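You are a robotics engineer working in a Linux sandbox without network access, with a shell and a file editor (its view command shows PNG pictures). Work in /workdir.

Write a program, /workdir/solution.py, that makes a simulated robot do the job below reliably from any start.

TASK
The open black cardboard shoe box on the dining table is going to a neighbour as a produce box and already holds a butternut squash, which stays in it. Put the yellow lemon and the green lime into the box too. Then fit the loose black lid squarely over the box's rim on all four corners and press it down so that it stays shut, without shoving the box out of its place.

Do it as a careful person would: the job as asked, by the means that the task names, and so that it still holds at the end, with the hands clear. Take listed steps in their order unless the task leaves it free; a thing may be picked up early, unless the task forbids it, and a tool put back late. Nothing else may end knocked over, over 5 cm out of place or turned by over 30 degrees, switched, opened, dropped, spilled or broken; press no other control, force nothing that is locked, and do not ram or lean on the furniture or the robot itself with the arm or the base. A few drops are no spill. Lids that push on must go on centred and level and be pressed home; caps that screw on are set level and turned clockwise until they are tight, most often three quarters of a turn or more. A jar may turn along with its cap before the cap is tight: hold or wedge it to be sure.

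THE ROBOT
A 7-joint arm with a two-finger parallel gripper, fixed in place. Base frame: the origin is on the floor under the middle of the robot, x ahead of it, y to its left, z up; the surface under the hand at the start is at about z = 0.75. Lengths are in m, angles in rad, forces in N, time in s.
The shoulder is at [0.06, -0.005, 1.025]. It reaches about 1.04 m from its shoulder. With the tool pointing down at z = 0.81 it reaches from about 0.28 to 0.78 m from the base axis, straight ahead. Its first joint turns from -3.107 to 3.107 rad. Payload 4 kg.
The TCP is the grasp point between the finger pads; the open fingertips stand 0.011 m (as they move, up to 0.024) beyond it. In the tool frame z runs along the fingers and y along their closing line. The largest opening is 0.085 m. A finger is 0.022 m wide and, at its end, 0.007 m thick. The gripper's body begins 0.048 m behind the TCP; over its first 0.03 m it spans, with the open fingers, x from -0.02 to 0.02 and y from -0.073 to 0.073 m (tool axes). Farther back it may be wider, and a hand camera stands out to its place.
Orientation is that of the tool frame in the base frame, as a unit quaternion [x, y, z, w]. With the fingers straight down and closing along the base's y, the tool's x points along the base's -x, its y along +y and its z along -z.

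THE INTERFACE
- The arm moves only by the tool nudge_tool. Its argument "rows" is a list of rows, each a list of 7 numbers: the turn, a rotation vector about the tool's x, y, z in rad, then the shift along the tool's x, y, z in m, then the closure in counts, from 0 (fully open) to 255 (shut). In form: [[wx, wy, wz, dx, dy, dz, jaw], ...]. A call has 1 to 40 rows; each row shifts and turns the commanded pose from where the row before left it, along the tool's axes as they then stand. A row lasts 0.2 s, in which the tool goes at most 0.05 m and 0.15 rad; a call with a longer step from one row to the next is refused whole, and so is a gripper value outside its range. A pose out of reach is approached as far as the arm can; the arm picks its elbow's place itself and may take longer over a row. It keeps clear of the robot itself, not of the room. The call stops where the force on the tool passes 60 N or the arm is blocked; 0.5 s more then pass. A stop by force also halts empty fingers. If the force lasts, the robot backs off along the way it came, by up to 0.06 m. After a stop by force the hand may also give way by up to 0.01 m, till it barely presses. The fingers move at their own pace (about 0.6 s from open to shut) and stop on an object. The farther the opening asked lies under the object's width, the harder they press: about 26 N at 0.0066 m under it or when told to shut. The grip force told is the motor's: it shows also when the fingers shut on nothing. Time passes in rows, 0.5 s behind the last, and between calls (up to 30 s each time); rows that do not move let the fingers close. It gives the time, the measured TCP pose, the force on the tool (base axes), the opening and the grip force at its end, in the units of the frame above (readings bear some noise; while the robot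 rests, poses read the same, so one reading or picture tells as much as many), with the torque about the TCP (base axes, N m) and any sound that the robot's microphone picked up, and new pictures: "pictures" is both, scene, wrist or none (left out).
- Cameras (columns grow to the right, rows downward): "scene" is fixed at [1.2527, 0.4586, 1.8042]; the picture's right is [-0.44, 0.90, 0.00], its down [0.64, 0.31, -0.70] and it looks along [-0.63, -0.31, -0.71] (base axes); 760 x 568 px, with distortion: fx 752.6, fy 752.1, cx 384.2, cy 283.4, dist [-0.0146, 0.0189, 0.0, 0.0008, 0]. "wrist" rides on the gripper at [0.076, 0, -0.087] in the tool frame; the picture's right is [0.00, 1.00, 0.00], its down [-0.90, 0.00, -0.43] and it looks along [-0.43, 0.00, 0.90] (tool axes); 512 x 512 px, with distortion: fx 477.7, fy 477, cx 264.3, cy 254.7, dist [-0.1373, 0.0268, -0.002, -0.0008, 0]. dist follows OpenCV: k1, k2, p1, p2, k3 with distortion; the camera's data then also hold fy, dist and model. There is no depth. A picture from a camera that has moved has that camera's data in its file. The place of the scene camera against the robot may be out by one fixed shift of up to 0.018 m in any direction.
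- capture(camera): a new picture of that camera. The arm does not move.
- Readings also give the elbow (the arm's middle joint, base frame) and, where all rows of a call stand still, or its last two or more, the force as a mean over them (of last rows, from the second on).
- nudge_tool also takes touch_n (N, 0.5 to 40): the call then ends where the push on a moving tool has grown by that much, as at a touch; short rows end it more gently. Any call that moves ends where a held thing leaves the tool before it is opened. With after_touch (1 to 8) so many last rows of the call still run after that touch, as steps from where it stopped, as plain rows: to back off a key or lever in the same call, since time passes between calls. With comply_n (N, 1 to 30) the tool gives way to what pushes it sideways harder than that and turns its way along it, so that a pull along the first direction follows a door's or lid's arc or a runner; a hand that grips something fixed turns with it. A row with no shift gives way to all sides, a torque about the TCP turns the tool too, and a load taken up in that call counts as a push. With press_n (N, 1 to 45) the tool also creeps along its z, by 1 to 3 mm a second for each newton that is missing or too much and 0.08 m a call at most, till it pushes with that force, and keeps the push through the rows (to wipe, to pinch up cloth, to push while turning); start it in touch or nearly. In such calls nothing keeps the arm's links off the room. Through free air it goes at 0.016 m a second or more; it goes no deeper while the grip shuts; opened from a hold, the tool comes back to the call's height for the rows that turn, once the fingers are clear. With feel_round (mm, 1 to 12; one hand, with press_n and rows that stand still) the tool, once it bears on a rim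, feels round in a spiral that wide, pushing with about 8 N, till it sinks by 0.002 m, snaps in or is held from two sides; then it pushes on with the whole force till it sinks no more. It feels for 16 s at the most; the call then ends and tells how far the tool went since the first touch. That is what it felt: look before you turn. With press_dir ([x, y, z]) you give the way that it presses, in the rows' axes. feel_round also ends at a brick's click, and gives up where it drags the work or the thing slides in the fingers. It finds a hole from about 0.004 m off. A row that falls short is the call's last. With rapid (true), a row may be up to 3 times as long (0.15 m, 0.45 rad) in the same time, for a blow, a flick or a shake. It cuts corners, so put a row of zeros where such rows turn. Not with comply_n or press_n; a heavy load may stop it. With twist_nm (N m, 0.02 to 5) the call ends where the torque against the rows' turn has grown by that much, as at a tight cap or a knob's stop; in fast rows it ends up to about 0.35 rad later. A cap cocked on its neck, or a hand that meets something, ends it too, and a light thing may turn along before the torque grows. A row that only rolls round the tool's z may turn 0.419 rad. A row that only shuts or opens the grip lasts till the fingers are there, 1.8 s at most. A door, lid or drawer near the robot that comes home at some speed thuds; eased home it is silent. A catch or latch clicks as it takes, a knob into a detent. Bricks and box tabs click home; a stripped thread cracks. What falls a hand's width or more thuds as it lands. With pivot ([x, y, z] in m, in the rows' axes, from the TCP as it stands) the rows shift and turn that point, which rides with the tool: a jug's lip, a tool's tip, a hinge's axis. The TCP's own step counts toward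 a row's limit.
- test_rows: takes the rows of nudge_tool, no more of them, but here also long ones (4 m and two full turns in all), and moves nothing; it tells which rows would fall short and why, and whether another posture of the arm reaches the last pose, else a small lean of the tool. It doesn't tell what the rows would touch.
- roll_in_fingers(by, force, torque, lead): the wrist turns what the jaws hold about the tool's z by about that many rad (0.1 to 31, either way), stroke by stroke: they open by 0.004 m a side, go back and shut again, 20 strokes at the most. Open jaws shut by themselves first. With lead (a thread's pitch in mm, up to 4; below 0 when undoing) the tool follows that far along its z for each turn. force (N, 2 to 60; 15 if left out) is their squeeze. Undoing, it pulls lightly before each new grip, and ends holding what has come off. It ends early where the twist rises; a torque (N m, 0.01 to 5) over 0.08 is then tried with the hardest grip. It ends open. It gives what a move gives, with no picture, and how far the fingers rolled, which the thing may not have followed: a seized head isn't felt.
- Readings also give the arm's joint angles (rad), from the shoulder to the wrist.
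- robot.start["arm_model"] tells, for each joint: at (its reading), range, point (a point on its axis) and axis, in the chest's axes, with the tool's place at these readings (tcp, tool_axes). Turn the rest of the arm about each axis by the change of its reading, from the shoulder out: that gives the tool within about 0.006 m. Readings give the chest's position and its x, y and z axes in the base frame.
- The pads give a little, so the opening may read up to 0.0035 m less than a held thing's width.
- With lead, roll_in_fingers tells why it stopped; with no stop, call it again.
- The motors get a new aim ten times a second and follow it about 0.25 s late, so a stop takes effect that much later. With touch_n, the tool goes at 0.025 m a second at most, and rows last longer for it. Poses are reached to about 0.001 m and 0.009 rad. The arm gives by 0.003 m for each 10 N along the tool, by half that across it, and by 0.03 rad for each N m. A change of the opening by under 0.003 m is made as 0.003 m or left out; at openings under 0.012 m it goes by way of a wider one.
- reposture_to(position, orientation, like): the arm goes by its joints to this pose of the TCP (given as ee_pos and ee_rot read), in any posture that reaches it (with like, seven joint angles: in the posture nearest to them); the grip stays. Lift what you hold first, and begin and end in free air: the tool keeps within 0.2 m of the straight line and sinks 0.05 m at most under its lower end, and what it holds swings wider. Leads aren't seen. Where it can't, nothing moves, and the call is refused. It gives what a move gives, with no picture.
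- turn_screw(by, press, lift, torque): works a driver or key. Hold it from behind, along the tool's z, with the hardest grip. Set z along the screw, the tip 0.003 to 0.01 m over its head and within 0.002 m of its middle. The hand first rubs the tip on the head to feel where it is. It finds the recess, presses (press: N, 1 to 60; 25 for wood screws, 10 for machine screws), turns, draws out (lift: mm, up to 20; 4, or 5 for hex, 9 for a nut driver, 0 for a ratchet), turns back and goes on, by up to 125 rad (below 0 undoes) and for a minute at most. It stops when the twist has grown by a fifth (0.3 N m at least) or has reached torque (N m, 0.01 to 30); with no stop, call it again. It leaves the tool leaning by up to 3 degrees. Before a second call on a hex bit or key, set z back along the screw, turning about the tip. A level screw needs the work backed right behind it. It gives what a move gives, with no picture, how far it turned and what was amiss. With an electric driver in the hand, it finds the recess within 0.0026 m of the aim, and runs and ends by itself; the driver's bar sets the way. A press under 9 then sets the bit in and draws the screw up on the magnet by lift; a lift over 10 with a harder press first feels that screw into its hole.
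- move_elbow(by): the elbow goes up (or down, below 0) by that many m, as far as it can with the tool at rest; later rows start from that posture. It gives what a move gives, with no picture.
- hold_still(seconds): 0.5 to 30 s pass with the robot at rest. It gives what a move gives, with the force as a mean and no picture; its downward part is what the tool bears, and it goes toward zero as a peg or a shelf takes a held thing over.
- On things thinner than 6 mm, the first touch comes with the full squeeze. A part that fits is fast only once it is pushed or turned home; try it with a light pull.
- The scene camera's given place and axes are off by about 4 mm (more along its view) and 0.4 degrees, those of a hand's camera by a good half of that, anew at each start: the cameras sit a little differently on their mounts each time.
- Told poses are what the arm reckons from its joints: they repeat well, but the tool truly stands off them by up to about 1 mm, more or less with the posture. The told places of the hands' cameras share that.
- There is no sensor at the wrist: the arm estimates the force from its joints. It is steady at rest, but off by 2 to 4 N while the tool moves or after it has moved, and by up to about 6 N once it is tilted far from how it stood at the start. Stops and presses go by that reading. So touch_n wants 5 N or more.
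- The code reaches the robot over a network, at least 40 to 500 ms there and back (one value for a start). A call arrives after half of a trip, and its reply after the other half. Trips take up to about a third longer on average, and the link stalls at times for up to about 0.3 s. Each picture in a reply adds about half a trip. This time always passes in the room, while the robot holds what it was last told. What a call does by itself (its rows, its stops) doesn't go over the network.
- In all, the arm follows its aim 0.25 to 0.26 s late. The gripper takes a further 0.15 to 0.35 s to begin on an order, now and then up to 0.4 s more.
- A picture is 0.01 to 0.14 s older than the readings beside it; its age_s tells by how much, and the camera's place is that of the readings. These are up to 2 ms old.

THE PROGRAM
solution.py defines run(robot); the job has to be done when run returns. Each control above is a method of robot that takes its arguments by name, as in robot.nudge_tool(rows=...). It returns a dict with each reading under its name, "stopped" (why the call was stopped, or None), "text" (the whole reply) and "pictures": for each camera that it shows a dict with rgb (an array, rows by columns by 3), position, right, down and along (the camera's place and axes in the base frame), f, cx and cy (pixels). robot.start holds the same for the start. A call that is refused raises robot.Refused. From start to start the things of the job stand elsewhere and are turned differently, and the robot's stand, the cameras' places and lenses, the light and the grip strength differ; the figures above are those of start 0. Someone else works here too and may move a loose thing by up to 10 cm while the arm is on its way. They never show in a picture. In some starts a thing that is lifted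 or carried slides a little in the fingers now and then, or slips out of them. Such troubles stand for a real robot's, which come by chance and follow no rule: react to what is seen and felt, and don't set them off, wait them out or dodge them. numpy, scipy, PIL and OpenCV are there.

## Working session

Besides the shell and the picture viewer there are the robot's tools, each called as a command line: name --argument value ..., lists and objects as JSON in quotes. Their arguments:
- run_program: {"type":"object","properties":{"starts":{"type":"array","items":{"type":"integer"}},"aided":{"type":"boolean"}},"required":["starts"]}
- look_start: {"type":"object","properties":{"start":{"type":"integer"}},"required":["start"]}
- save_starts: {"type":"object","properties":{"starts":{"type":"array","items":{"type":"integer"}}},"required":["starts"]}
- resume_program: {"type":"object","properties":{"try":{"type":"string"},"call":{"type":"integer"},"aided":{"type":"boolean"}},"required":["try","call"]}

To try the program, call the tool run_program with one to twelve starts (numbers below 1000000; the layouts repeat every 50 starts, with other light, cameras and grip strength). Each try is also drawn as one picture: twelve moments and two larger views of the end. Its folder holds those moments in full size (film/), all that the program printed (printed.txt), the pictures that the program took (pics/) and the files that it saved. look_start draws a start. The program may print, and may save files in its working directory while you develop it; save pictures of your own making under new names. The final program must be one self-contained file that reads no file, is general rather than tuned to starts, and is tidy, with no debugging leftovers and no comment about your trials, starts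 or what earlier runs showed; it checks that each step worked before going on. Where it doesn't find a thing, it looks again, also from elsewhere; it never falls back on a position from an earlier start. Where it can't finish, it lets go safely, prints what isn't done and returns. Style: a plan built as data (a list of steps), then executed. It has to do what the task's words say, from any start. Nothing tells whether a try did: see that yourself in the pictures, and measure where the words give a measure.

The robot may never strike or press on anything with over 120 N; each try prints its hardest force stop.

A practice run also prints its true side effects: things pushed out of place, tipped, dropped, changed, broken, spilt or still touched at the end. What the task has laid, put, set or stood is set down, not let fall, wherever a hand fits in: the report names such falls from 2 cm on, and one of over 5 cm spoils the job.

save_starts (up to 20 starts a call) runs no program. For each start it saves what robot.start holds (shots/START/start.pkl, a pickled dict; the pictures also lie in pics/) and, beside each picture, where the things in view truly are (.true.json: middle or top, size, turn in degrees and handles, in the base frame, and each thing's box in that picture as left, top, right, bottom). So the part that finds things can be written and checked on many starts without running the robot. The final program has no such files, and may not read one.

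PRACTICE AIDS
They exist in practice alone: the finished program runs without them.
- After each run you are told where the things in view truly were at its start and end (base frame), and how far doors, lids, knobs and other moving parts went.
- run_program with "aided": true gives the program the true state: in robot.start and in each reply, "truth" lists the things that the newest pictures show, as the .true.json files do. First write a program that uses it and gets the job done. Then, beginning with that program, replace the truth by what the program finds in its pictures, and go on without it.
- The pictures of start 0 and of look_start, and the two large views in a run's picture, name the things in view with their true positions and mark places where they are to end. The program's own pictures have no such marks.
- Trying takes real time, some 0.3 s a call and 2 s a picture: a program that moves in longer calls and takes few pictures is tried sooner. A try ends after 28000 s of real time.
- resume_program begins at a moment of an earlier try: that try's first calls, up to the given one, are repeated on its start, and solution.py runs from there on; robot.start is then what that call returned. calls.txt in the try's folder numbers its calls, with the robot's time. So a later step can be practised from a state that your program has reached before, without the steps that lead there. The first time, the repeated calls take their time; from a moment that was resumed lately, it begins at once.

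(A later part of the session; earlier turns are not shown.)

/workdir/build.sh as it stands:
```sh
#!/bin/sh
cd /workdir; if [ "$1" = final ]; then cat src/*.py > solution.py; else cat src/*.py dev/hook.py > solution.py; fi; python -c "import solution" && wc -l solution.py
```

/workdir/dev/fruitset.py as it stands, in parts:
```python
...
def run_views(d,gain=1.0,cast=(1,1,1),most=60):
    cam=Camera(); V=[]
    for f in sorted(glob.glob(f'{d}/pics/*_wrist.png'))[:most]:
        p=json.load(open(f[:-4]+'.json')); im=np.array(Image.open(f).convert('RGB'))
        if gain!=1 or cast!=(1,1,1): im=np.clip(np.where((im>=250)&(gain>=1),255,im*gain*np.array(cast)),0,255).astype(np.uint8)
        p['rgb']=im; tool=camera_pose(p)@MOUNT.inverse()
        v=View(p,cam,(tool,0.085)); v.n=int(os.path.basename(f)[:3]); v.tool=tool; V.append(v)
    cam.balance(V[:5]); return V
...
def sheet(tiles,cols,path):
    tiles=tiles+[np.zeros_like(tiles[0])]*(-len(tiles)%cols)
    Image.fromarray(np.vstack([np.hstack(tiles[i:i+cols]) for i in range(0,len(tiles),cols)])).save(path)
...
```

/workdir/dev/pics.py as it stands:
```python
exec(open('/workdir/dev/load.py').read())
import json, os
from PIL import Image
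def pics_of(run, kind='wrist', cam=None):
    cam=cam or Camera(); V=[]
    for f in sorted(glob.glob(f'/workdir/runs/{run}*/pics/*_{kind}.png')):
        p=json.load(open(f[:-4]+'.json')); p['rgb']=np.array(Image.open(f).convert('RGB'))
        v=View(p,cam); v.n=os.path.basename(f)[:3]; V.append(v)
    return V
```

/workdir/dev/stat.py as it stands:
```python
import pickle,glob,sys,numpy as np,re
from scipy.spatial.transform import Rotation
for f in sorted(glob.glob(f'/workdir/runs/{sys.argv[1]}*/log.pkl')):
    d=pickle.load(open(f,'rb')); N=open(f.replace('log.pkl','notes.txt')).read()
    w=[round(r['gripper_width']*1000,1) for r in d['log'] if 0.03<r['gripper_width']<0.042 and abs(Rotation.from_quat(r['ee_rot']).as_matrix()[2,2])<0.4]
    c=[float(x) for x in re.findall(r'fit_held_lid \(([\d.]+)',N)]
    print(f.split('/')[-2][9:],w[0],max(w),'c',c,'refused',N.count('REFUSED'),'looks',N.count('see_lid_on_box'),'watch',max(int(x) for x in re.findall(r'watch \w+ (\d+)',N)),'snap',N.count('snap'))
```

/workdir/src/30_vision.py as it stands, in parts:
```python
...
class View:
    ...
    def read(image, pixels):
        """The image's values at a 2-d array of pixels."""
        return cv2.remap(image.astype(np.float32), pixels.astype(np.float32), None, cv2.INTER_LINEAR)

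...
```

run_program --starts '[3134,55,8,26,7014,3127,7011,7,6,63,2120,947]' --aided true

```text
start 3134: the program ran to its end; ended at 456 s after 226 calls; force stops 0; side effects: none; picture: runs/061_start3134/film.png
truly, at the start (base frame, m): lemon middle [0.781, -0.281, 0.778], turned -75.0 degrees; shoe box middle [0.45, -0.09, 0.808], turned -90.0 degrees; lime middle [0.766, 0.018, 0.773], turned -83.0 degrees; bud vase middle [0.6, 0.17, 0.825], turned 180.0 degrees; box lid middle [0.35, 0.24, 0.768], turned 180.0 degrees; butternut squash middle [0.485, -0.092, 0.804], turned -90.0 degrees; hen shaker middle [0.68, 0.08, 0.784], turned -120.0 degrees; hen shaker middle [0.65, 0.02, 0.784], turned -80.0 degrees
truly, at the end (base frame, m): shoe box middle [0.451, -0.094, 0.808], turned -90.0 degrees; box lid middle [0.451, -0.094, 0.853], turned -90.0 degrees
truly, parts that move: dial turns from 0 (shut) to 355 (open) degrees: 0 at the start, 0 to 0 on the way, 0 at the end
The lemon and the lime are in the box, and its lid is shut.

start 55: the program ran to its end; ended at 346 s after 212 calls; force stops 0; side effects: none; picture: runs/061_start55/film.png
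truly, at the start (base frame, m): lemon middle [0.716, 0.052, 0.778], turned 19.0 degrees; shoe box middle [0.55, 0.16, 0.808], turned -90.0 degrees; lime middle [0.743, -0.104, 0.773], turned 32.0 degrees
truly, at the end (base frame, m): shoe box middle [0.551, 0.159, 0.808], turned -90.0 degrees; box lid middle [0.551, 0.159, 0.853], turned -90.0 degrees
truly, parts that move: dial turns from 0 (shut) to 355 (open) degrees: 0 at the start, 0 to 0 on the way, 0 at the end
The lemon and the lime are in the box, and its lid is shut.

start 8: the program ran to its end; ended at 395 s after 246 calls; force stops 0; side effects: none; picture: runs/061_start8/film.png
truly, at the start (base frame, m): lemon middle [0.823, -0.177, 0.778], turned -100.0 degrees; shoe box middle [0.5, 0.06, 0.808], turned -90.0 degrees; lime middle [0.696, 0.056, 0.773], turned 112.0 degrees; napkin middle [0.52, -0.221, 0.752], its own corners [[0.63, -0.129, 0.751], [0.623, -0.128, 0.752], [0.625, -0.136, 0.753], [0.627, -0.139, 0.754]], 26% lying open
truly, at the end (base frame, m): shoe box middle [0.501, 0.059, 0.808], turned -90.0 degrees; box lid middle [0.501, 0.059, 0.853], turned -90.0 degrees
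truly, parts that move: dial turns from 0 (shut) to 355 (open) degrees: 0 at the start, 0 to 0 on the way, 0 at the end
lay the lid on the box: the lid has tipped in the fingers
The lemon and the lime are in the box, and its lid is shut.

start 26: the program ran to its end; ended at 370 s after 219 calls; force stops 0; side effects: none; picture: runs/061_start26/film.png
truly, at the start (base frame, m): lemon middle [0.783, -0.018, 0.778], turned 97.0 degrees; shoe box middle [0.5, 0.16, 0.808], turned -90.0 degrees; lime middle [0.668, 0.178, 0.773], turned -160.0 degrees; napkin middle [0.52, -0.121, 0.752], its own corners [[0.63, -0.029, 0.751], [0.623, -0.028, 0.752], [0.625, -0.035, 0.753], [0.627, -0.039, 0.754]], 26% lying open; butternut squash middle [0.535, 0.159, 0.804], turned -90.0 degrees; dial middle [0.75, -0.2, 0.798], turned to 0.0 degrees (shut 0.0, open 355.0)
truly, at the end (base frame, m): shoe box middle [0.501, 0.16, 0.808], turned -90.0 degrees; box lid middle [0.501, 0.159, 0.853], turned -90.0 degrees
truly, parts that move: dial turns from 0 (shut) to 355 (open) degrees: 0 at the start, 0 to 0 on the way, 0 at the end
The lemon and the lime are in the box, and its lid is shut.

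start 7014: the program ran to its end; ended at 346 s after 219 calls; force stops 0; side effects: none; picture: runs/061_start7014/film.png
truly, at the start (base frame, m): lemon middle [0.721, -0.124, 0.778], turned 110.0 degrees; shoe box middle [0.5, 0.11, 0.808], turned -90.0 degrees; lime middle [0.656, 0.145, 0.773], turned 143.0 degrees; box lid middle [0.4, 0.44, 0.768], turned 180.0 degrees; butternut squash middle [0.535, 0.108, 0.804], turned -90.0 degrees; bud vase middle [0.65, 0.37, 0.825], turned 180.0 degrees
truly, at the end (base frame, m): shoe box middle [0.501, 0.11, 0.808], turned -90.0 degrees; box lid middle [0.501, 0.109, 0.853], turned -90.0 degrees
truly, parts that move: dial turns from 0 (shut) to 355 (open) degrees: 0 at the start, 0 to 0 on the way, 0 at the end
The lemon and the lime are in the box, and its lid is shut.

start 3127: the program ran to its end; ended at 360 s after 221 calls; force stops 0; side effects: none; picture: runs/061_start3127/film.png
truly, at the start (base frame, m): lemon middle [0.834, -0.101, 0.778], turned 40.0 degrees; shoe box middle [0.5, 0.11, 0.808], turned -90.0 degrees; lime middle [0.672, 0.114, 0.773], turned 116.0 degrees; butternut squash middle [0.535, 0.108, 0.804], turned -90.0 degrees; napkin middle [0.52, -0.171, 0.752], its own corners [[0.63, -0.079, 0.751], [0.623, -0.078, 0.752], [0.625, -0.086, 0.753], [0.627, -0.089, 0.754]], 26% lying open
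truly, at the end (base frame, m): shoe box middle [0.501, 0.107, 0.808], turned -90.0 degrees; box lid middle [0.501, 0.107, 0.853], turned -90.0 degrees
truly, parts that move: dial turns from 0 (shut) to 355 (open) degrees: 0 at the start, 0 to 0 on the way, 0 at the end
The lemon and the lime are in the box, and its lid is shut.

start 7011: the program ran to its end; ended at 366 s after 216 calls; force stops 0; side effects: none; picture: runs/061_start7011/film.png
truly, at the start (base frame, m): lemon middle [0.739, 0.078, 0.778], turned 85.0 degrees; shoe box middle [0.55, 0.16, 0.808], turned -90.0 degrees; lime middle [0.815, -0.03, 0.773], turned 89.0 degrees
truly, at the end (base frame, m): shoe box middle [0.551, 0.16, 0.808], turned -90.0 degrees; box lid middle [0.551, 0.16, 0.852], turned -90.0 degrees
truly, parts that move: dial turns from 0 (shut) to 355 (open) degrees: 0 at the start, 0 to 0 on the way, 0 at the end
The lemon and the lime are in the box, and its lid is shut.

start 7: the program ran to its end; ended at 364 s after 220 calls; force stops 0; side effects: none; picture: runs/061_start7/film.png
truly, at the start (base frame, m): lemon middle [0.829, -0.093, 0.778], turned -85.0 degrees; shoe box middle [0.5, 0.16, 0.808], turned -90.0 degrees; lime middle [0.821, 0.291, 0.773], turned -108.0 degrees
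truly, at the end (base frame, m): shoe box middle [0.501, 0.16, 0.808], turned -90.0 degrees; box lid middle [0.501, 0.159, 0.853], turned -90.0 degrees
truly, parts that move: dial turns from 0 (shut) to 355 (open) degrees: 0 at the start, 0 to 0 on the way, 0 at the end
The lemon and the lime are in the box, and its lid is shut.

start 6: the program ran to its end; ended at 423 s after 212 calls; force stops 0; side effects: none; picture: runs/061_start6/film.png
truly, at the start (base frame, m): lemon middle [0.81, -0.103, 0.778], turned -115.0 degrees; shoe box middle [0.55, 0.06, 0.808], turned -90.0 degrees; lime middle [0.751, 0.077, 0.773], turned 90.0 degrees; box lid middle [0.45, 0.39, 0.768], turned 180.0 degrees
truly, at the end (base frame, m): shoe box middle [0.551, 0.059, 0.808], turned -90.0 degrees; box lid middle [0.551, 0.059, 0.852], turned -90.0 degrees
truly, parts that move: dial turns from 0 (shut) to 355 (open) degrees: 0 at the start, 0 to 0 on the way, 0 at the end
The lemon and the lime are in the box, and its lid is shut.

start 63: the program ran to its end; ended at 328 s after 214 calls; force stops 0; side effects: none; picture: runs/061_start63/film.png
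truly, at the start (base frame, m): lemon middle [0.81, -0.043, 0.778], turned 73.0 degrees; shoe box middle [0.55, 0.11, 0.808], turned -90.0 degrees; lime middle [0.722, -0.006, 0.773], turned 167.0 degrees; box lid middle [0.45, 0.44, 0.768], turned 180.0 degrees
truly, at the end (base frame, m): shoe box middle [0.551, 0.11, 0.808], turned -90.0 degrees; box lid middle [0.551, 0.11, 0.852], turned -90.0 degrees
truly, parts that move: dial turns from 0 (shut) to 355 (open) degrees: 0 at the start, 0 to 0 on the way, 0 at the end
The lemon and the lime are in the box, and its lid is shut.

start 2120: the program ran to its end; ended at 352 s after 212 calls; force stops 0; side effects: none; picture: runs/061_start2120/film.png
truly, at the start (base frame, m): lemon middle [0.795, -0.192, 0.778], turned 172.0 degrees; shoe box middle [0.6, 0.06, 0.808], turned -90.0 degrees; lime middle [0.792, 0.004, 0.773], turned -147.0 degrees; butternut squash middle [0.635, 0.058, 0.804], turned -90.0 degrees; napkin middle [0.62, -0.221, 0.752], its own corners [[0.73, -0.129, 0.751], [0.723, -0.128, 0.752], [0.725, -0.136, 0.753], [0.727, -0.139, 0.754]], 26% lying open
truly, at the end (base frame, m): shoe box middle [0.601, 0.058, 0.808], turned -90.0 degrees; box lid middle [0.601, 0.058, 0.852], turned -90.0 degrees
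truly, parts that move: dial turns from 0 (shut) to 355 (open) degrees: 0 at the start, 0 to 0 on the way, 0 at the end
The lemon and the lime are in the box, and its lid is shut.

start 947: the program ran to its end; ended at 334 s after 214 calls; force stops 0; side effects: none; picture: runs/061_start947/film.png
truly, at the start (base frame, m): lemon middle [0.81, -0.067, 0.778], turned 47.0 degrees; shoe box middle [0.55, 0.16, 0.808], turned -90.0 degrees; lime middle [0.733, 0.031, 0.773], turned -12.0 degrees; box lid middle [0.45, 0.49, 0.768], turned 180.0 degrees
truly, at the end (base frame, m): shoe box middle [0.551, 0.16, 0.808], turned -90.0 degrees; box lid middle [0.551, 0.159, 0.853], turned -90.0 degrees
truly, parts that move: dial turns from 0 (shut) to 355 (open) degrees: 0 at the start, 0 to 0 on the way, 0 at the end
The lemon and the lime are in the box, and its lid is shut.
```

```bash
cd /workdir && python dev/stat.py 061; for d in runs/061*; do echo $(basename $d | cut -c10-) $(grep -h exposure $d/notes.txt | awk '{printf "%.2f ", $3*$4}') $(grep fit_blocks $d/notes.txt | sed 's/.*array(\(.*\)))/\1/' | tr -d ' ' | tr '\n' ' '); done; sed -n 100,200p runs/059_start3125/calls.txt | awk '{printf "%s:%s ", $1, substr($4,1,4)}'
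```

```text
2120 35.6 35.6 c [0.56, 0.53, 0.68, 0.65, 0.58] refused 0 looks 3 watch 0 snap 1
26 35.5 35.5 c [0.63, 0.65, 0.81, 0.76, 0.67] refused 0 looks 3 watch 0 snap 1
3127 35.7 35.7 c [0.64, 0.64, 0.78, 0.76, 0.73, 0.67] refused 0 looks 3 watch 0 snap 1
3134 35.7 35.7 c [0.65, 0.57, 0.74, 0.67, 0.66] refused 0 looks 3 watch 0 snap 1
55 35.7 35.7 c [0.7, 0.67, 0.76, 0.7, 0.63] refused 0 looks 3 watch 0 snap 1
6 35.5 35.5 c [0.6, 0.58, 0.75, 0.7, 0.63] refused 0 looks 3 watch 0 snap 1
63 35.6 35.6 c [0.61, 0.59, 0.75, 0.71, 0.63] refused 0 looks 3 watch 5 snap 1
7 35.7 35.7 c [0.64, 0.65, 0.72, 0.66, 0.63] refused 0 looks 3 watch 0 snap 1
7011 35.6 35.6 c [0.6, 0.59, 0.75, 0.68, 0.57] refused 0 looks 3 watch 0 snap 1
7014 35.7 35.7 c [0.65, 0.61, 0.8, 0.77, 0.71] refused 3 looks 3 watch 0 snap 1
8 35.5 35.5 c [0.62, 0.61, 0.65, 0.62, 0.78, 0.7, 0.6] refused 0 looks 4 watch 0 snap 1
947 35.6 35.6 c [0.7, 0.67, 0.71, 0.71, 0.71, 0.65] refused 0 looks 3 watch 0 snap 1
2120 0.31 0.26 [0.84,0.88] [0.89] [1.] [1.] [1.] [1.] [1.] [1.] [0.97] [0.97] [0.97] [0.96] [0.96] [1.] [1.] [1.] [1.] [1.]
26 0.65 0.84 [0.91,0.9] [0.9] [0.69] [1.] [1.] [1.] [1.] [1.] [1.] [0.99] [0.99] [0.99] [0.99] [0.99] [0.99] [0.99] [0.99] [0.99] [0.99]
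3127 0.73 0.78 [0.93,0.95] [0.88] [1.] [1.] [1.] [1.] [1.] [1.] [0.99] [0.99] [0.99] [0.99] [0.99] [1.] [1.] [1.] [1.] [1.]
3134 0.72 0.82 [0.98,0.92] [0.89] [1.] [0.9] [0.9] [0.9] [0.91] [0.91] [0.93] [0.93] [0.93] [0.93] [0.93] [0.92] [0.92] [0.92] [0.92] [0.92]
55 0.69 0.87 [0.92,0.94] [0.95] [1.] [1.] [1.] [1.] [1.] [1.] [0.99] [0.99] [0.99] [0.98] [0.99] [0.99] [0.99] [0.99] [0.99] [0.99]
6 0.35 0.25 [0.93,0.95] [0.92] [1.] [1.] [1.] [1.] [1.] [1.] [1.] [1.] [1.] [1.] [1.] [1.] [1.] [1.] [1.] [1.]
63 0.35 0.26 [0.89,0.87] [0.89] [1.] [0.99] [0.99] [0.99] [0.99] [0.99] [0.98] [0.98] [0.98] [0.98] [0.98] [0.99] [0.98] [0.98] [0.99] [0.98]
7 0.60 0.25 [0.88,0.93] [0.95] [1.] [0.99] [0.99] [0.99] [0.99] [0.99] [0.96] [0.96] [0.96] [0.96] [0.96] [0.95] [0.94] [0.94] [0.96] [0.94]
7011 0.34 0.25 [0.88,0.88] [0.77] [1.] [0.99] [0.98] [0.99] [0.98] [0.99] [0.98] [0.98] [0.98] [0.98] [0.98] [0.98] [0.98] [0.98] [0.98] [0.98]
7014 0.37 0.81 [0.9,0.95] [0.9] [1.] [1.] [1.] [1.] [1.] [1.] [0.95] [0.96] [0.95] [0.95] [0.95] [0.99] [0.98] [0.98] [0.99] [0.99]
8 0.68 0.84 [0.99,0.81] [0.75] [1.] [0.84] [0.84] [0.84] [0.78] [0.84] [0.76] [1.] [1.] [1.] [1.] [1.] [1.] [0.98] [0.97] [0.97] [0.98] [0.97] [0.97] [0.97] [0.97] [0.97] [0.97]
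947 0.34 0.27 [0.74,0.88] [1.] [0.97] [0.98] [0.99] [0.99] [1.] [0.98] [0.97] [0.96] [0.96] [0.96] [0.97] [0.99] [0.99] [0.99] [0.99] [0.99]
100:nudg 101:test 102:nudg 103:nudg 104:test 105:nudg 106:test 107:nudg 108:nudg 109:repo 110:capt 111:repo 112:capt 113:repo 114:capt 115:repo 116:capt 117:capt 118:repo 119:capt 120:repo 121:repo 122:repo 123:repo 124:capt 125:test 126:nudg 127:capt 128:test 129:nudg 130:nudg 131:capt 132:test 133:nudg 134:test 135:nudg 136:repo 137:repo 138:repo 139:repo 140:repo 141:repo 142:repo 143:repo 144:repo 145:capt 146:capt 147:test 148:nudg 149:capt 150:test 151:nudg 152:capt 153:test 154:nudg 155:test 156:nudg 157:test 158:nudg 159:nudg 160:test 161:nudg 162:test 163:nudg 164:test 165:nudg 166:test 167:nudg 168:nudg 169:repo 170:repo 171:repo 172:repo 173:capt 174:repo 175:repo 176:test 177:nudg 178:repo 179:test 180:nudg 181:repo 182:test 183:nudg 184:repo 185:repo 186:capt 187:repo 188:repo 189:repo 190:repo 191:capt 192:repo 193:capt 194:repo 195:capt 196:repo 197:nudg 198:test 199:nudg 200:test 
```

View /workdir/runs/059_start3125/film.png

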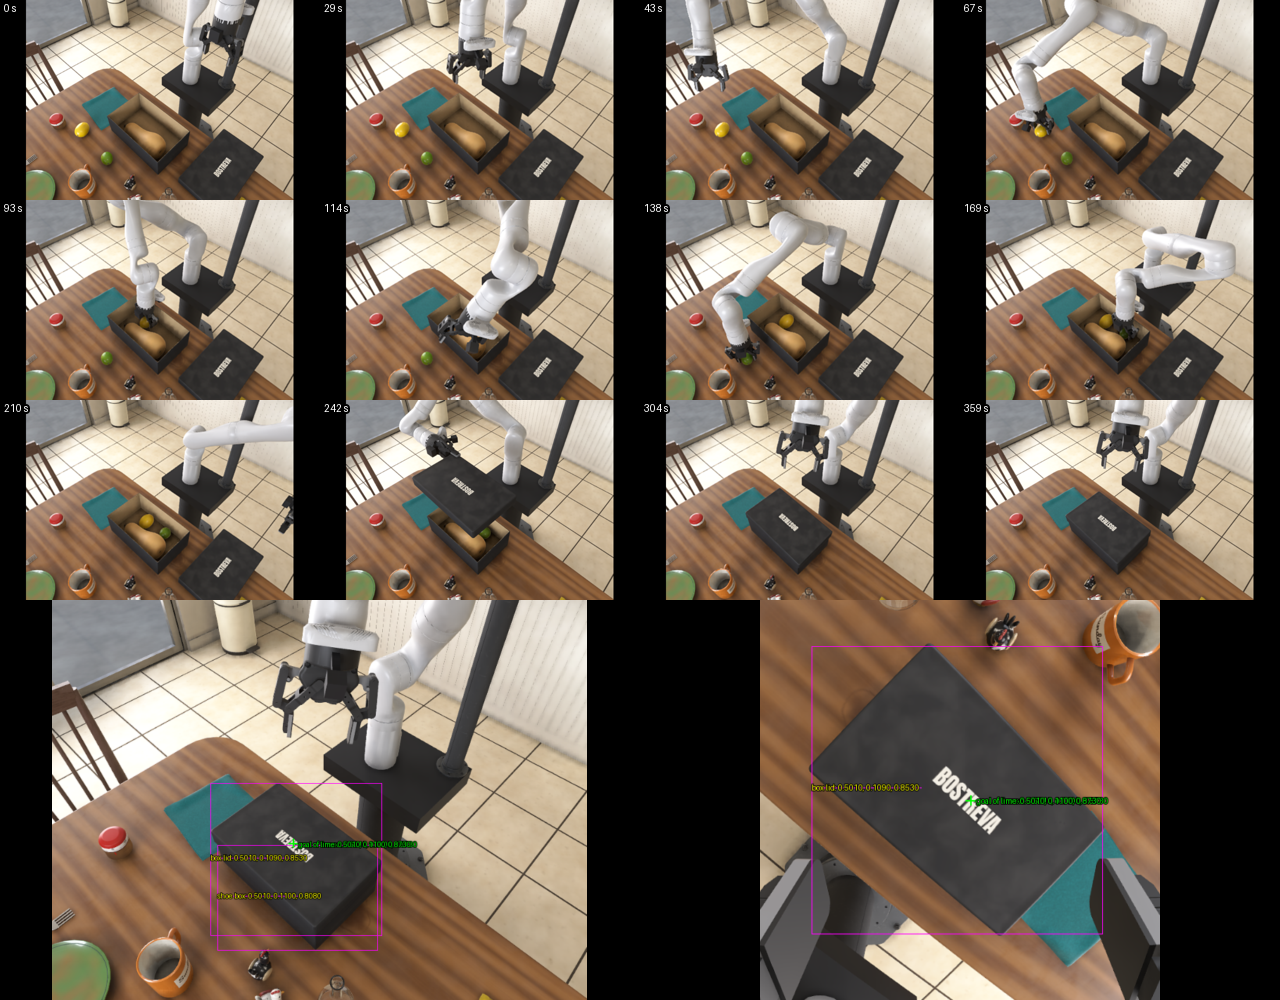

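```bash
cd /workdir && ./build.sh final && python /tmp/tidy.py && md5sum solution.py
```

```text
1870 solution.py
unused def run
[]
[(1849, 'print(f"{goal}: {trouble}")'), (1868, 'print("Not done:", "; ".join(left.goal for left in PLAN[i:]))'), (1870, 'print("The lemon and the lime are in the box, and its lid is shut.")')]
182b11e5b4514643441cbe593dc9ecf5  solution.py
```

run_program --starts '[4136,4137,4138,4139,4140,4141,4142,4143,4144,4145,4146,4147]'

```text
start 4136: the program ran to its end; ended at 388 s after 212 calls; force stops 0; side effects: none; picture: runs/062_start4136/film.png
truly, at the start (base frame, m): lemon middle [0.756, -0.055, 0.778], turned -118.0 degrees; shoe box middle [0.55, 0.11, 0.808], turned -90.0 degrees; lime middle [0.746, 0.095, 0.773], turned 122.0 degrees; napkin middle [0.57, -0.171, 0.752], its own corners [[0.68, -0.079, 0.751], [0.673, -0.078, 0.752], [0.675, -0.086, 0.753], [0.677, -0.089, 0.754]], 26% lying open; butternut squash middle [0.585, 0.108, 0.804], turned -90.0 degrees
truly, at the end (base frame, m): shoe box middle [0.551, 0.109, 0.808], turned -90.0 degrees; box lid middle [0.551, 0.109, 0.852], turned -90.0 degrees
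truly, parts that move: dial turns from 0 (shut) to 355 (open) degrees: 0 at the start, 0 to 0 on the way, 0 at the end
The lemon and the lime are in the box, and its lid is shut.

start 4137: the program ran to its end; ended at 424 s after 225 calls; force stops 0; side effects: none; picture: runs/062_start4137/film.png
truly, at the start (base frame, m): lemon middle [0.918, -0.056, 0.778], turned 19.0 degrees; shoe box middle [0.6, 0.11, 0.808], turned -90.0 degrees; lime middle [0.749, 0.119, 0.773], turned 108.0 degrees
truly, at the end (base frame, m): shoe box middle [0.601, 0.11, 0.808], turned -90.0 degrees; box lid middle [0.601, 0.11, 0.852], turned -90.0 degrees
truly, parts that move: dial turns from 0 (shut) to 355 (open) degrees: 0 at the start, 0 to 0 on the way, 0 at the end
The lemon and the lime are in the box, and its lid is shut.

start 4138: the program ran to its end; ended at 369 s after 217 calls; force stops 0; side effects: none; picture: runs/062_start4138/film.png
truly, at the start (base frame, m): lemon middle [0.841, -0.104, 0.778], turned 14.0 degrees; shoe box middle [0.55, 0.16, 0.808], turned -90.0 degrees; lime middle [0.729, 0.171, 0.773], turned -125.0 degrees; butternut squash middle [0.585, 0.158, 0.804], turned -90.0 degrees
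truly, at the end (base frame, m): shoe box middle [0.551, 0.16, 0.808], turned -90.0 degrees; box lid middle [0.551, 0.16, 0.852], turned -90.0 degrees
truly, parts that move: dial turns from 0 (shut) to 355 (open) degrees: 0 at the start, 0 to 0 on the way, 0 at the end
The lemon and the lime are in the box, and its lid is shut.

start 4139: the program ran to its end; ended at 333 s after 228 calls; force stops 0; side effects: none; picture: runs/062_start4139/film.png
truly, at the start (base frame, m): lemon middle [0.778, -0.07, 0.778], turned -28.0 degrees; shoe box middle [0.5, 0.11, 0.808], turned -90.0 degrees; lime middle [0.671, -0.012, 0.773], turned -141.0 degrees; napkin middle [0.52, -0.171, 0.752], its own corners [[0.63, -0.079, 0.751], [0.623, -0.078, 0.752], [0.625, -0.085, 0.753], [0.627, -0.089, 0.754]], 26% lying open; butternut squash middle [0.535, 0.109, 0.804], turned -90.0 degrees
truly, at the end (base frame, m): shoe box middle [0.501, 0.11, 0.808], turned -90.0 degrees; box lid middle [0.501, 0.11, 0.853], turned -90.0 degrees
truly, parts that move: dial turns from 0 (shut) to 355 (open) degrees: 0 at the start, 0 to 0 on the way, 0 at the end
The lemon and the lime are in the box, and its lid is shut.

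start 4140: the program ran to its end; ended at 353 s after 219 calls; force stops 0; side effects: none; picture: runs/062_start4140/film.png
truly, at the start (base frame, m): lemon middle [0.693, -0.1, 0.778], turned -2.0 degrees; shoe box middle [0.5, 0.06, 0.808], turned -90.0 degrees; lime middle [0.841, 0.163, 0.773], turned 172.0 degrees; box lid middle [0.4, 0.39, 0.768], turned 180.0 degrees; butternut squash middle [0.535, 0.058, 0.804], turned -90.0 degrees; bud vase middle [0.65, 0.32, 0.825], turned 180.0 degrees
truly, at the end (base frame, m): shoe box middle [0.501, 0.059, 0.808], turned -90.0 degrees; box lid middle [0.501, 0.058, 0.853], turned -90.0 degrees
truly, parts that move: dial turns from 0 (shut) to 355 (open) degrees: 0 at the start, 0 to 0 on the way, 0 at the end
The lemon and the lime are in the box, and its lid is shut.

start 4141: the program ran to its end; ended at 515 s after 285 calls; force stops 0; side effects: none; picture: runs/062_start4141/film.png
truly, at the start (base frame, m): lemon middle [0.828, -0.042, 0.778], turned -87.0 degrees; shoe box middle [0.55, 0.11, 0.808], turned -90.0 degrees; lime middle [0.9, 0.208, 0.773], turned -119.0 degrees; napkin middle [0.57, -0.171, 0.752], its own corners [[0.68, -0.079, 0.751], [0.673, -0.078, 0.752], [0.675, -0.086, 0.753], [0.677, -0.089, 0.754]], 26% lying open
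truly, at the end (base frame, m): shoe box middle [0.551, 0.11, 0.808], turned -90.0 degrees; box lid middle [0.551, 0.109, 0.853], turned -90.0 degrees
truly, parts that move: dial turns from 0 (shut) to 355 (open) degrees: 0 at the start, 0 to 0 on the way, 0 at the end
lay the lid on the box: the lid has tipped in the fingers
lay the lid on the box: the lid has tipped in the fingers
The lemon and the lime are in the box, and its lid is shut.

start 4142: the program ran to its end; ended at 349 s after 223 calls; force stops 0; side effects: none; picture: runs/062_start4142/film.png
truly, at the start (base frame, m): lemon middle [0.763, -0.168, 0.778], turned 6.0 degrees; shoe box middle [0.55, 0.06, 0.808], turned -90.0 degrees; lime middle [0.875, 0.168, 0.773], turned 106.0 degrees; butternut squash middle [0.585, 0.058, 0.804], turned -90.0 degrees; napkin middle [0.57, -0.221, 0.752], its own corners [[0.68, -0.129, 0.751], [0.673, -0.128, 0.752], [0.675, -0.136, 0.753], [0.677, -0.139, 0.754]], 26% lying open
truly, at the end (base frame, m): shoe box middle [0.551, 0.059, 0.808], turned -90.0 degrees; box lid middle [0.551, 0.059, 0.853], turned -90.0 degrees
truly, parts that move: dial turns from 0 (shut) to 355 (open) degrees: 0 at the start, 0 to 0 on the way, 0 at the end
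The lemon and the lime are in the box, and its lid is shut.

start 4143: the program ran to its end; ended at 387 s after 215 calls; force stops 0; side effects: none; picture: runs/062_start4143/film.png
truly, at the start (base frame, m): lemon middle [0.891, -0.042, 0.778], turned -2.0 degrees; shoe box middle [0.6, 0.16, 0.808], turned -90.0 degrees; lime middle [0.754, 0.089, 0.773], turned -6.0 degrees; napkin middle [0.62, -0.121, 0.752], its own corners [[0.73, -0.029, 0.751], [0.723, -0.028, 0.752], [0.725, -0.036, 0.753], [0.727, -0.039, 0.754]], 26% lying open
truly, at the end (base frame, m): shoe box middle [0.601, 0.158, 0.808], turned -90.0 degrees; box lid middle [0.601, 0.158, 0.852], turned -90.0 degrees
truly, parts that move: dial turns from 0 (shut) to 355 (open) degrees: 0 at the start, 0 to 0 on the way, 0 at the end
The lemon and the lime are in the box, and its lid is shut.

start 4144: the program ran to its end; ended at 398 s after 213 calls; force stops 0; side effects: none; picture: runs/062_start4144/film.png
truly, at the start (base frame, m): lemon middle [0.834, -0.133, 0.778], turned -166.0 degrees; shoe box middle [0.55, 0.11, 0.808], turned -90.0 degrees; lime middle [0.726, 0.041, 0.773], turned -67.0 degrees; napkin middle [0.57, -0.171, 0.752], its own corners [[0.68, -0.079, 0.751], [0.673, -0.078, 0.752], [0.675, -0.085, 0.753], [0.677, -0.089, 0.754]], 26% lying open
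truly, at the end (base frame, m): shoe box middle [0.551, 0.11, 0.808], turned -90.0 degrees; box lid middle [0.551, 0.109, 0.853], turned -90.0 degrees
truly, parts that move: dial turns from 0 (shut) to 355 (open) degrees: 0 at the start, 0 to 0 on the way, 0 at the end
The lemon and the lime are in the box, and its lid is shut.

start 4145: the program ran to its end; ended at 489 s after 295 calls; force stops 0; side effects: none; picture: runs/062_start4145/film.png
truly, at the start (base frame, m): lemon middle [0.73, -0.177, 0.778], turned 175.0 degrees; shoe box middle [0.55, 0.06, 0.808], turned -90.0 degrees; lime middle [0.707, -0.022, 0.773], turned 129.0 degrees
truly, at the end (base frame, m): shoe box middle [0.551, 0.059, 0.808], turned -90.0 degrees; box lid middle [0.551, 0.059, 0.852], turned -90.0 degrees
truly, parts that move: dial turns from 0 (shut) to 355 (open) degrees: 0 at the start, 0 to 0 on the way, 0 at the end
lay the lid on the box: the lid has tipped in the fingers
lay the lid on the box: the lid has tipped in the fingers
The lemon and the lime are in the box, and its lid is shut.

start 4146: the program ran to its end; ended at 346 s after 209 calls; force stops 0; side effects: none; picture: runs/062_start4146/film.png
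truly, at the start (base frame, m): lemon middle [0.796, -0.17, 0.778], turned 73.0 degrees; shoe box middle [0.5, 0.06, 0.808], turned -90.0 degrees; lime middle [0.697, 0.001, 0.773], turned 111.0 degrees; napkin middle [0.52, -0.221, 0.752], its own corners [[0.63, -0.129, 0.751], [0.623, -0.128, 0.752], [0.625, -0.136, 0.753], [0.627, -0.139, 0.754]], 26% lying open; butternut squash middle [0.535, 0.058, 0.804], turned -90.0 degrees
truly, at the end (base frame, m): shoe box middle [0.501, 0.059, 0.808], turned -90.0 degrees; box lid middle [0.501, 0.059, 0.853], turned -90.0 degrees
truly, parts that move: dial turns from 0 (shut) to 355 (open) degrees: 0 at the start, 0 to 0 on the way, 0 at the end
The lemon and the lime are in the box, and its lid is shut.

start 4147: the program ran to its end; ended at 331 s after 213 calls; force stops 0; side effects: none; picture: runs/062_start4147/film.png
truly, at the start (base frame, m): lemon middle [0.81, -0.067, 0.778], turned 47.0 degrees; shoe box middle [0.55, 0.16, 0.808], turned -90.0 degrees; lime middle [0.733, 0.031, 0.773], turned -12.0 degrees
truly, at the end (base frame, m): shoe box middle [0.551, 0.16, 0.808], turned -90.0 degrees; box lid middle [0.551, 0.159, 0.853], turned -90.0 degrees
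truly, parts that move: dial turns from 0 (shut) to 355 (open) degrees: 0 at the start, 0 to 0 on the way, 0 at the end
The lemon and the lime are in the box, and its lid is shut.
```

View /workdir/runs/062_start4145/film.png

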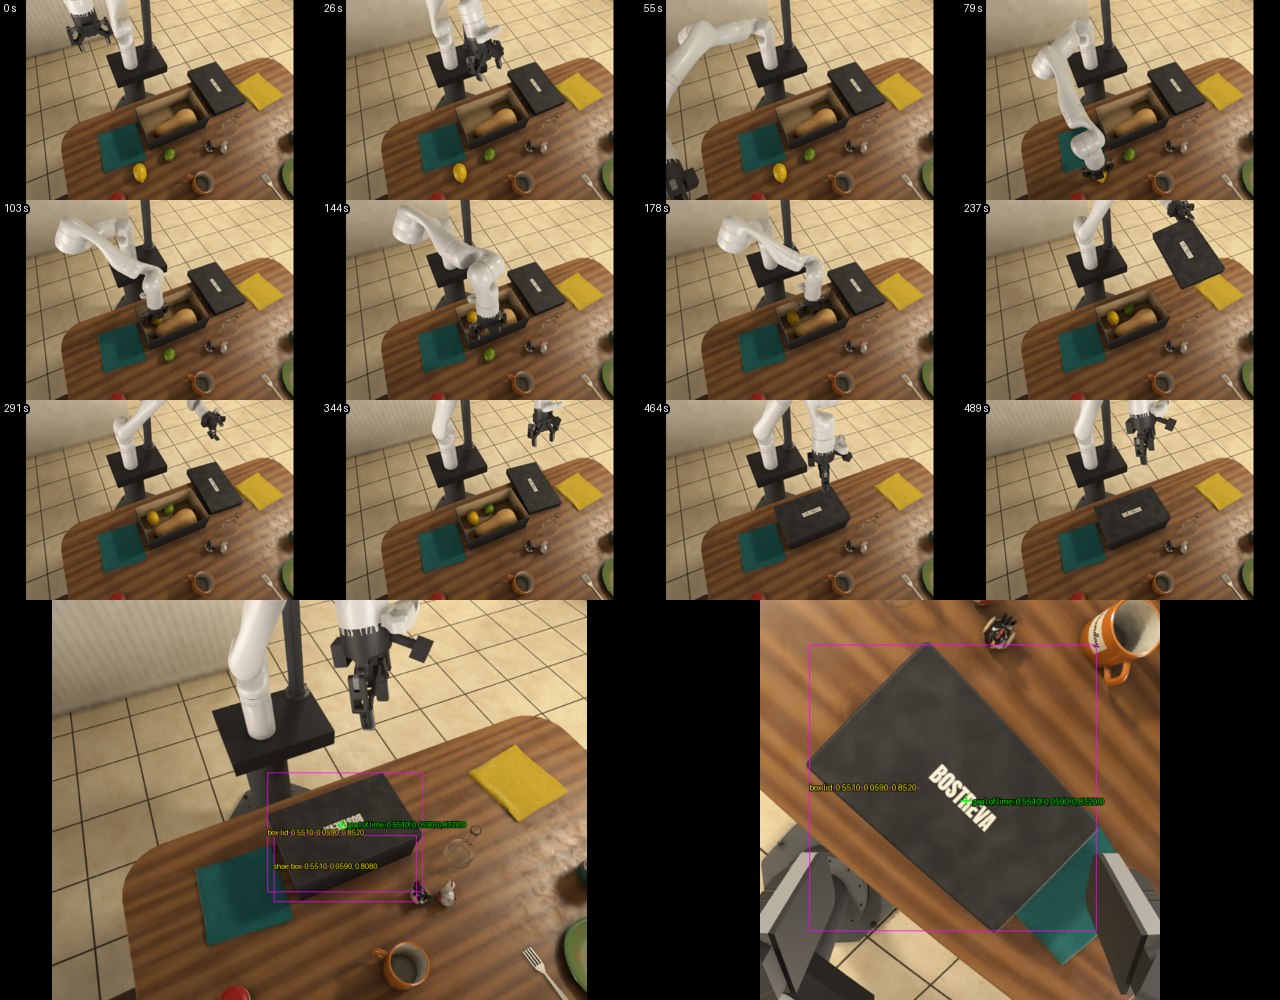

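```bash
cd /workdir && for s in 4141 4145; do sed -n 150,300p runs/062_start$s/calls.txt | awk '{printf "%s:%s ", $1, substr($4,1,2)}'; echo; done; cat > /tmp/a.py <<'EOF'
exec(open('/workdir/dev/fruitset.py').read())
tiles=[]
for s in (4141,4145):
    V=run_views(f'/workdir/runs/062_start{s}',most=100)
    W=[v for v in V if abs(v.tool.R[2,2])<0.4]
    print([(v.n,np.round(v.tool.p,2).tolist()) for v in W])
    t=[cv2.resize(v.raw,(256,256)) for v in W][:12]; tiles+=t+[t[0]*0]*(12-len(t))
sheet(tiles,6,'/tmp/a.png')
EOF
python /tmp/a.py
```

```text
150:re 151:ca 152:re 153:ca 154:re 155:ca 156:re 157:re 158:ca 159:te 160:nu 161:ca 162:te 163:nu 164:nu 165:ca 166:te 167:nu 168:te 169:nu 170:nu 171:te 172:nu 173:nu 174:te 175:nu 176:te 177:nu 178:nu 179:re 180:re 181:re 182:ca 183:re 184:re 185:ca 186:re 187:ca 188:re 189:ca 190:ca 191:re 192:ca 193:re 194:re 195:ca 196:te 197:nu 198:ca 199:te 200:nu 201:nu 202:ca 203:te 204:nu 205:te 206:nu 207:re 208:re 209:re 210:re 211:re 212:re 213:re 214:re 215:re 216:ca 217:ca 218:te 219:nu 220:ca 221:te 222:nu 223:ca 224:te 225:nu 226:te 227:nu 228:te 229:nu 230:nu 231:te 232:nu 233:te 234:nu 235:te 236:nu 237:te 238:nu 239:nu 240:re 241:re 242:re 243:re 244:ca 245:re 246:re 247:ca 248:re 249:nu 250:te 251:nu 252:te 253:nu 254:te 255:nu 256:te 257:nu 258:te 259:nu 260:te 261:nu 262:nu 263:re 264:ca 265:re 266:re 267:ca 268:re 269:re 270:nu 271:te 272:nu 273:te 274:nu 275:nu 276:te 277:nu 278:te 279:nu 280:nu 281:re 282:ca 283:re 284:re 285:ca 
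150:re 151:re 152:ca 153:re 154:ca 155:re 156:re 157:re 158:ca 159:re 160:ca 161:ca 162:re 163:ca 164:re 165:re 166:re 167:ca 168:te 169:nu 170:ca 171:te 172:nu 173:nu 174:ca 175:te 176:nu 177:te 178:nu 179:nu 180:te 181:nu 182:nu 183:te 184:nu 185:te 186:nu 187:nu 188:re 189:re 190:re 191:ca 192:re 193:ca 194:re 195:re 196:re 197:ca 198:re 199:ca 200:ca 201:re 202:ca 203:re 204:re 205:re 206:ca 207:te 208:nu 209:ca 210:te 211:nu 212:nu 213:ca 214:te 215:nu 216:te 217:nu 218:re 219:re 220:re 221:re 222:re 223:re 224:re 225:re 226:re 227:ca 228:ca 229:te 230:nu 231:ca 232:te 233:nu 234:ca 235:te 236:nu 237:te 238:nu 239:te 240:nu 241:nu 242:te 243:nu 244:te 245:nu 246:te 247:nu 248:te 249:nu 250:nu 251:re 252:re 253:re 254:ca 255:re 256:re 257:ca 258:re 259:nu 260:te 261:nu 262:te 263:nu 264:te 265:nu 266:te 267:nu 268:te 269:nu 270:te 271:nu 272:nu 273:re 274:re 275:ca 276:re 277:ca 278:re 279:re 280:nu 281:te 282:nu 283:te 284:nu 285:nu 286:te 287:nu 288:te 289:nu 290:nu 291:re 292:ca 293:re 294:re 295:ca 
[(152, [0.25, 0.53, 0.77]), (156, [0.3, 0.53, 0.77]), (191, [0.25, 0.53, 0.77]), (195, [0.3, 0.53, 0.77]), (231, [0.25, 0.53, 0.77]), (235, [0.3, 0.53, 0.77]), (250, [0.46, -0.04, 1.08]), (254, [0.44, -0.02, 0.97]), (257, [0.44, -0.02, 0.92])]
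[(157, [0.26, 0.48, 0.77]), (161, [0.31, 0.48, 0.77]), (200, [0.25, 0.48, 0.77]), (204, [0.3, 0.48, 0.77]), (241, [0.26, 0.48, 0.77]), (245, [0.31, 0.48, 0.77]), (260, [0.46, -0.09, 1.08]), (264, [0.45, -0.07, 0.97]), (267, [0.45, -0.07, 0.93])]
```

View /tmp/a.png

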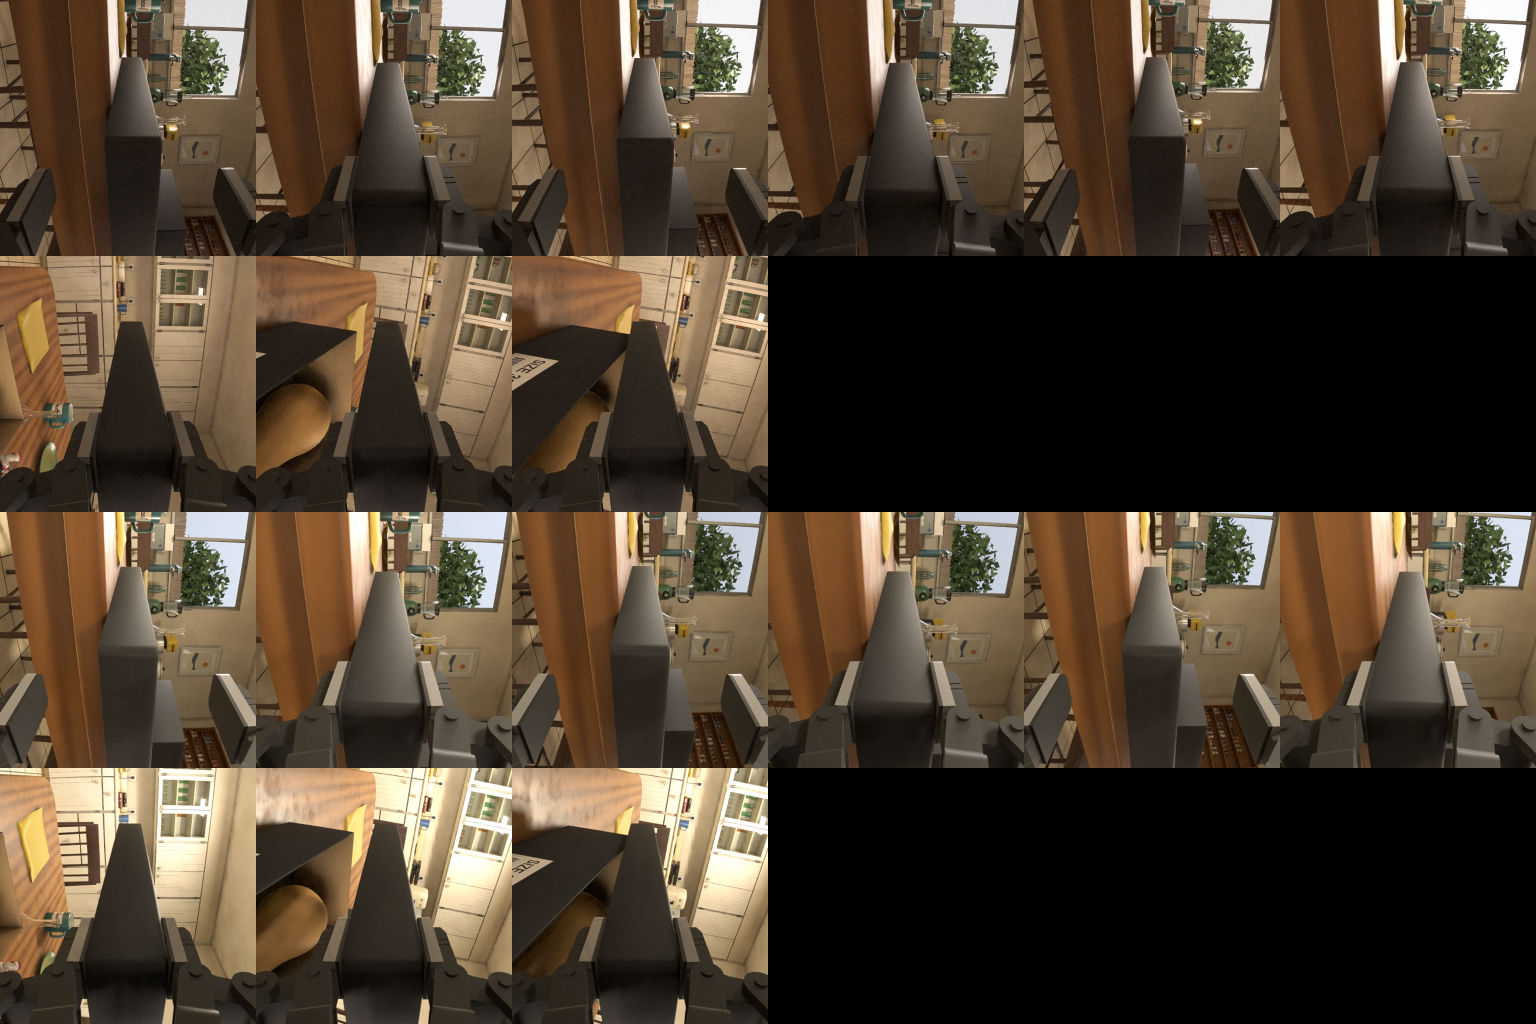

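```bash
cd /workdir && cp solution.py dev/solution_v2.py && cat > solution.py <<'EOF'
def run(robot):
    r = robot.nudge_tool(rows=[[0, 0, 0, 0, 0, 0, 255]] * 8)
    print("grip", r["grip_force"], r["gripper_width"])
EOF
grep -l "tipped" runs/*/printed.txt
```

```text
runs/053_start38/printed.txt
runs/057_start1102/printed.txt
runs/061_start8/printed.txt
runs/062_start4141/printed.txt
runs/062_start4145/printed.txt
```

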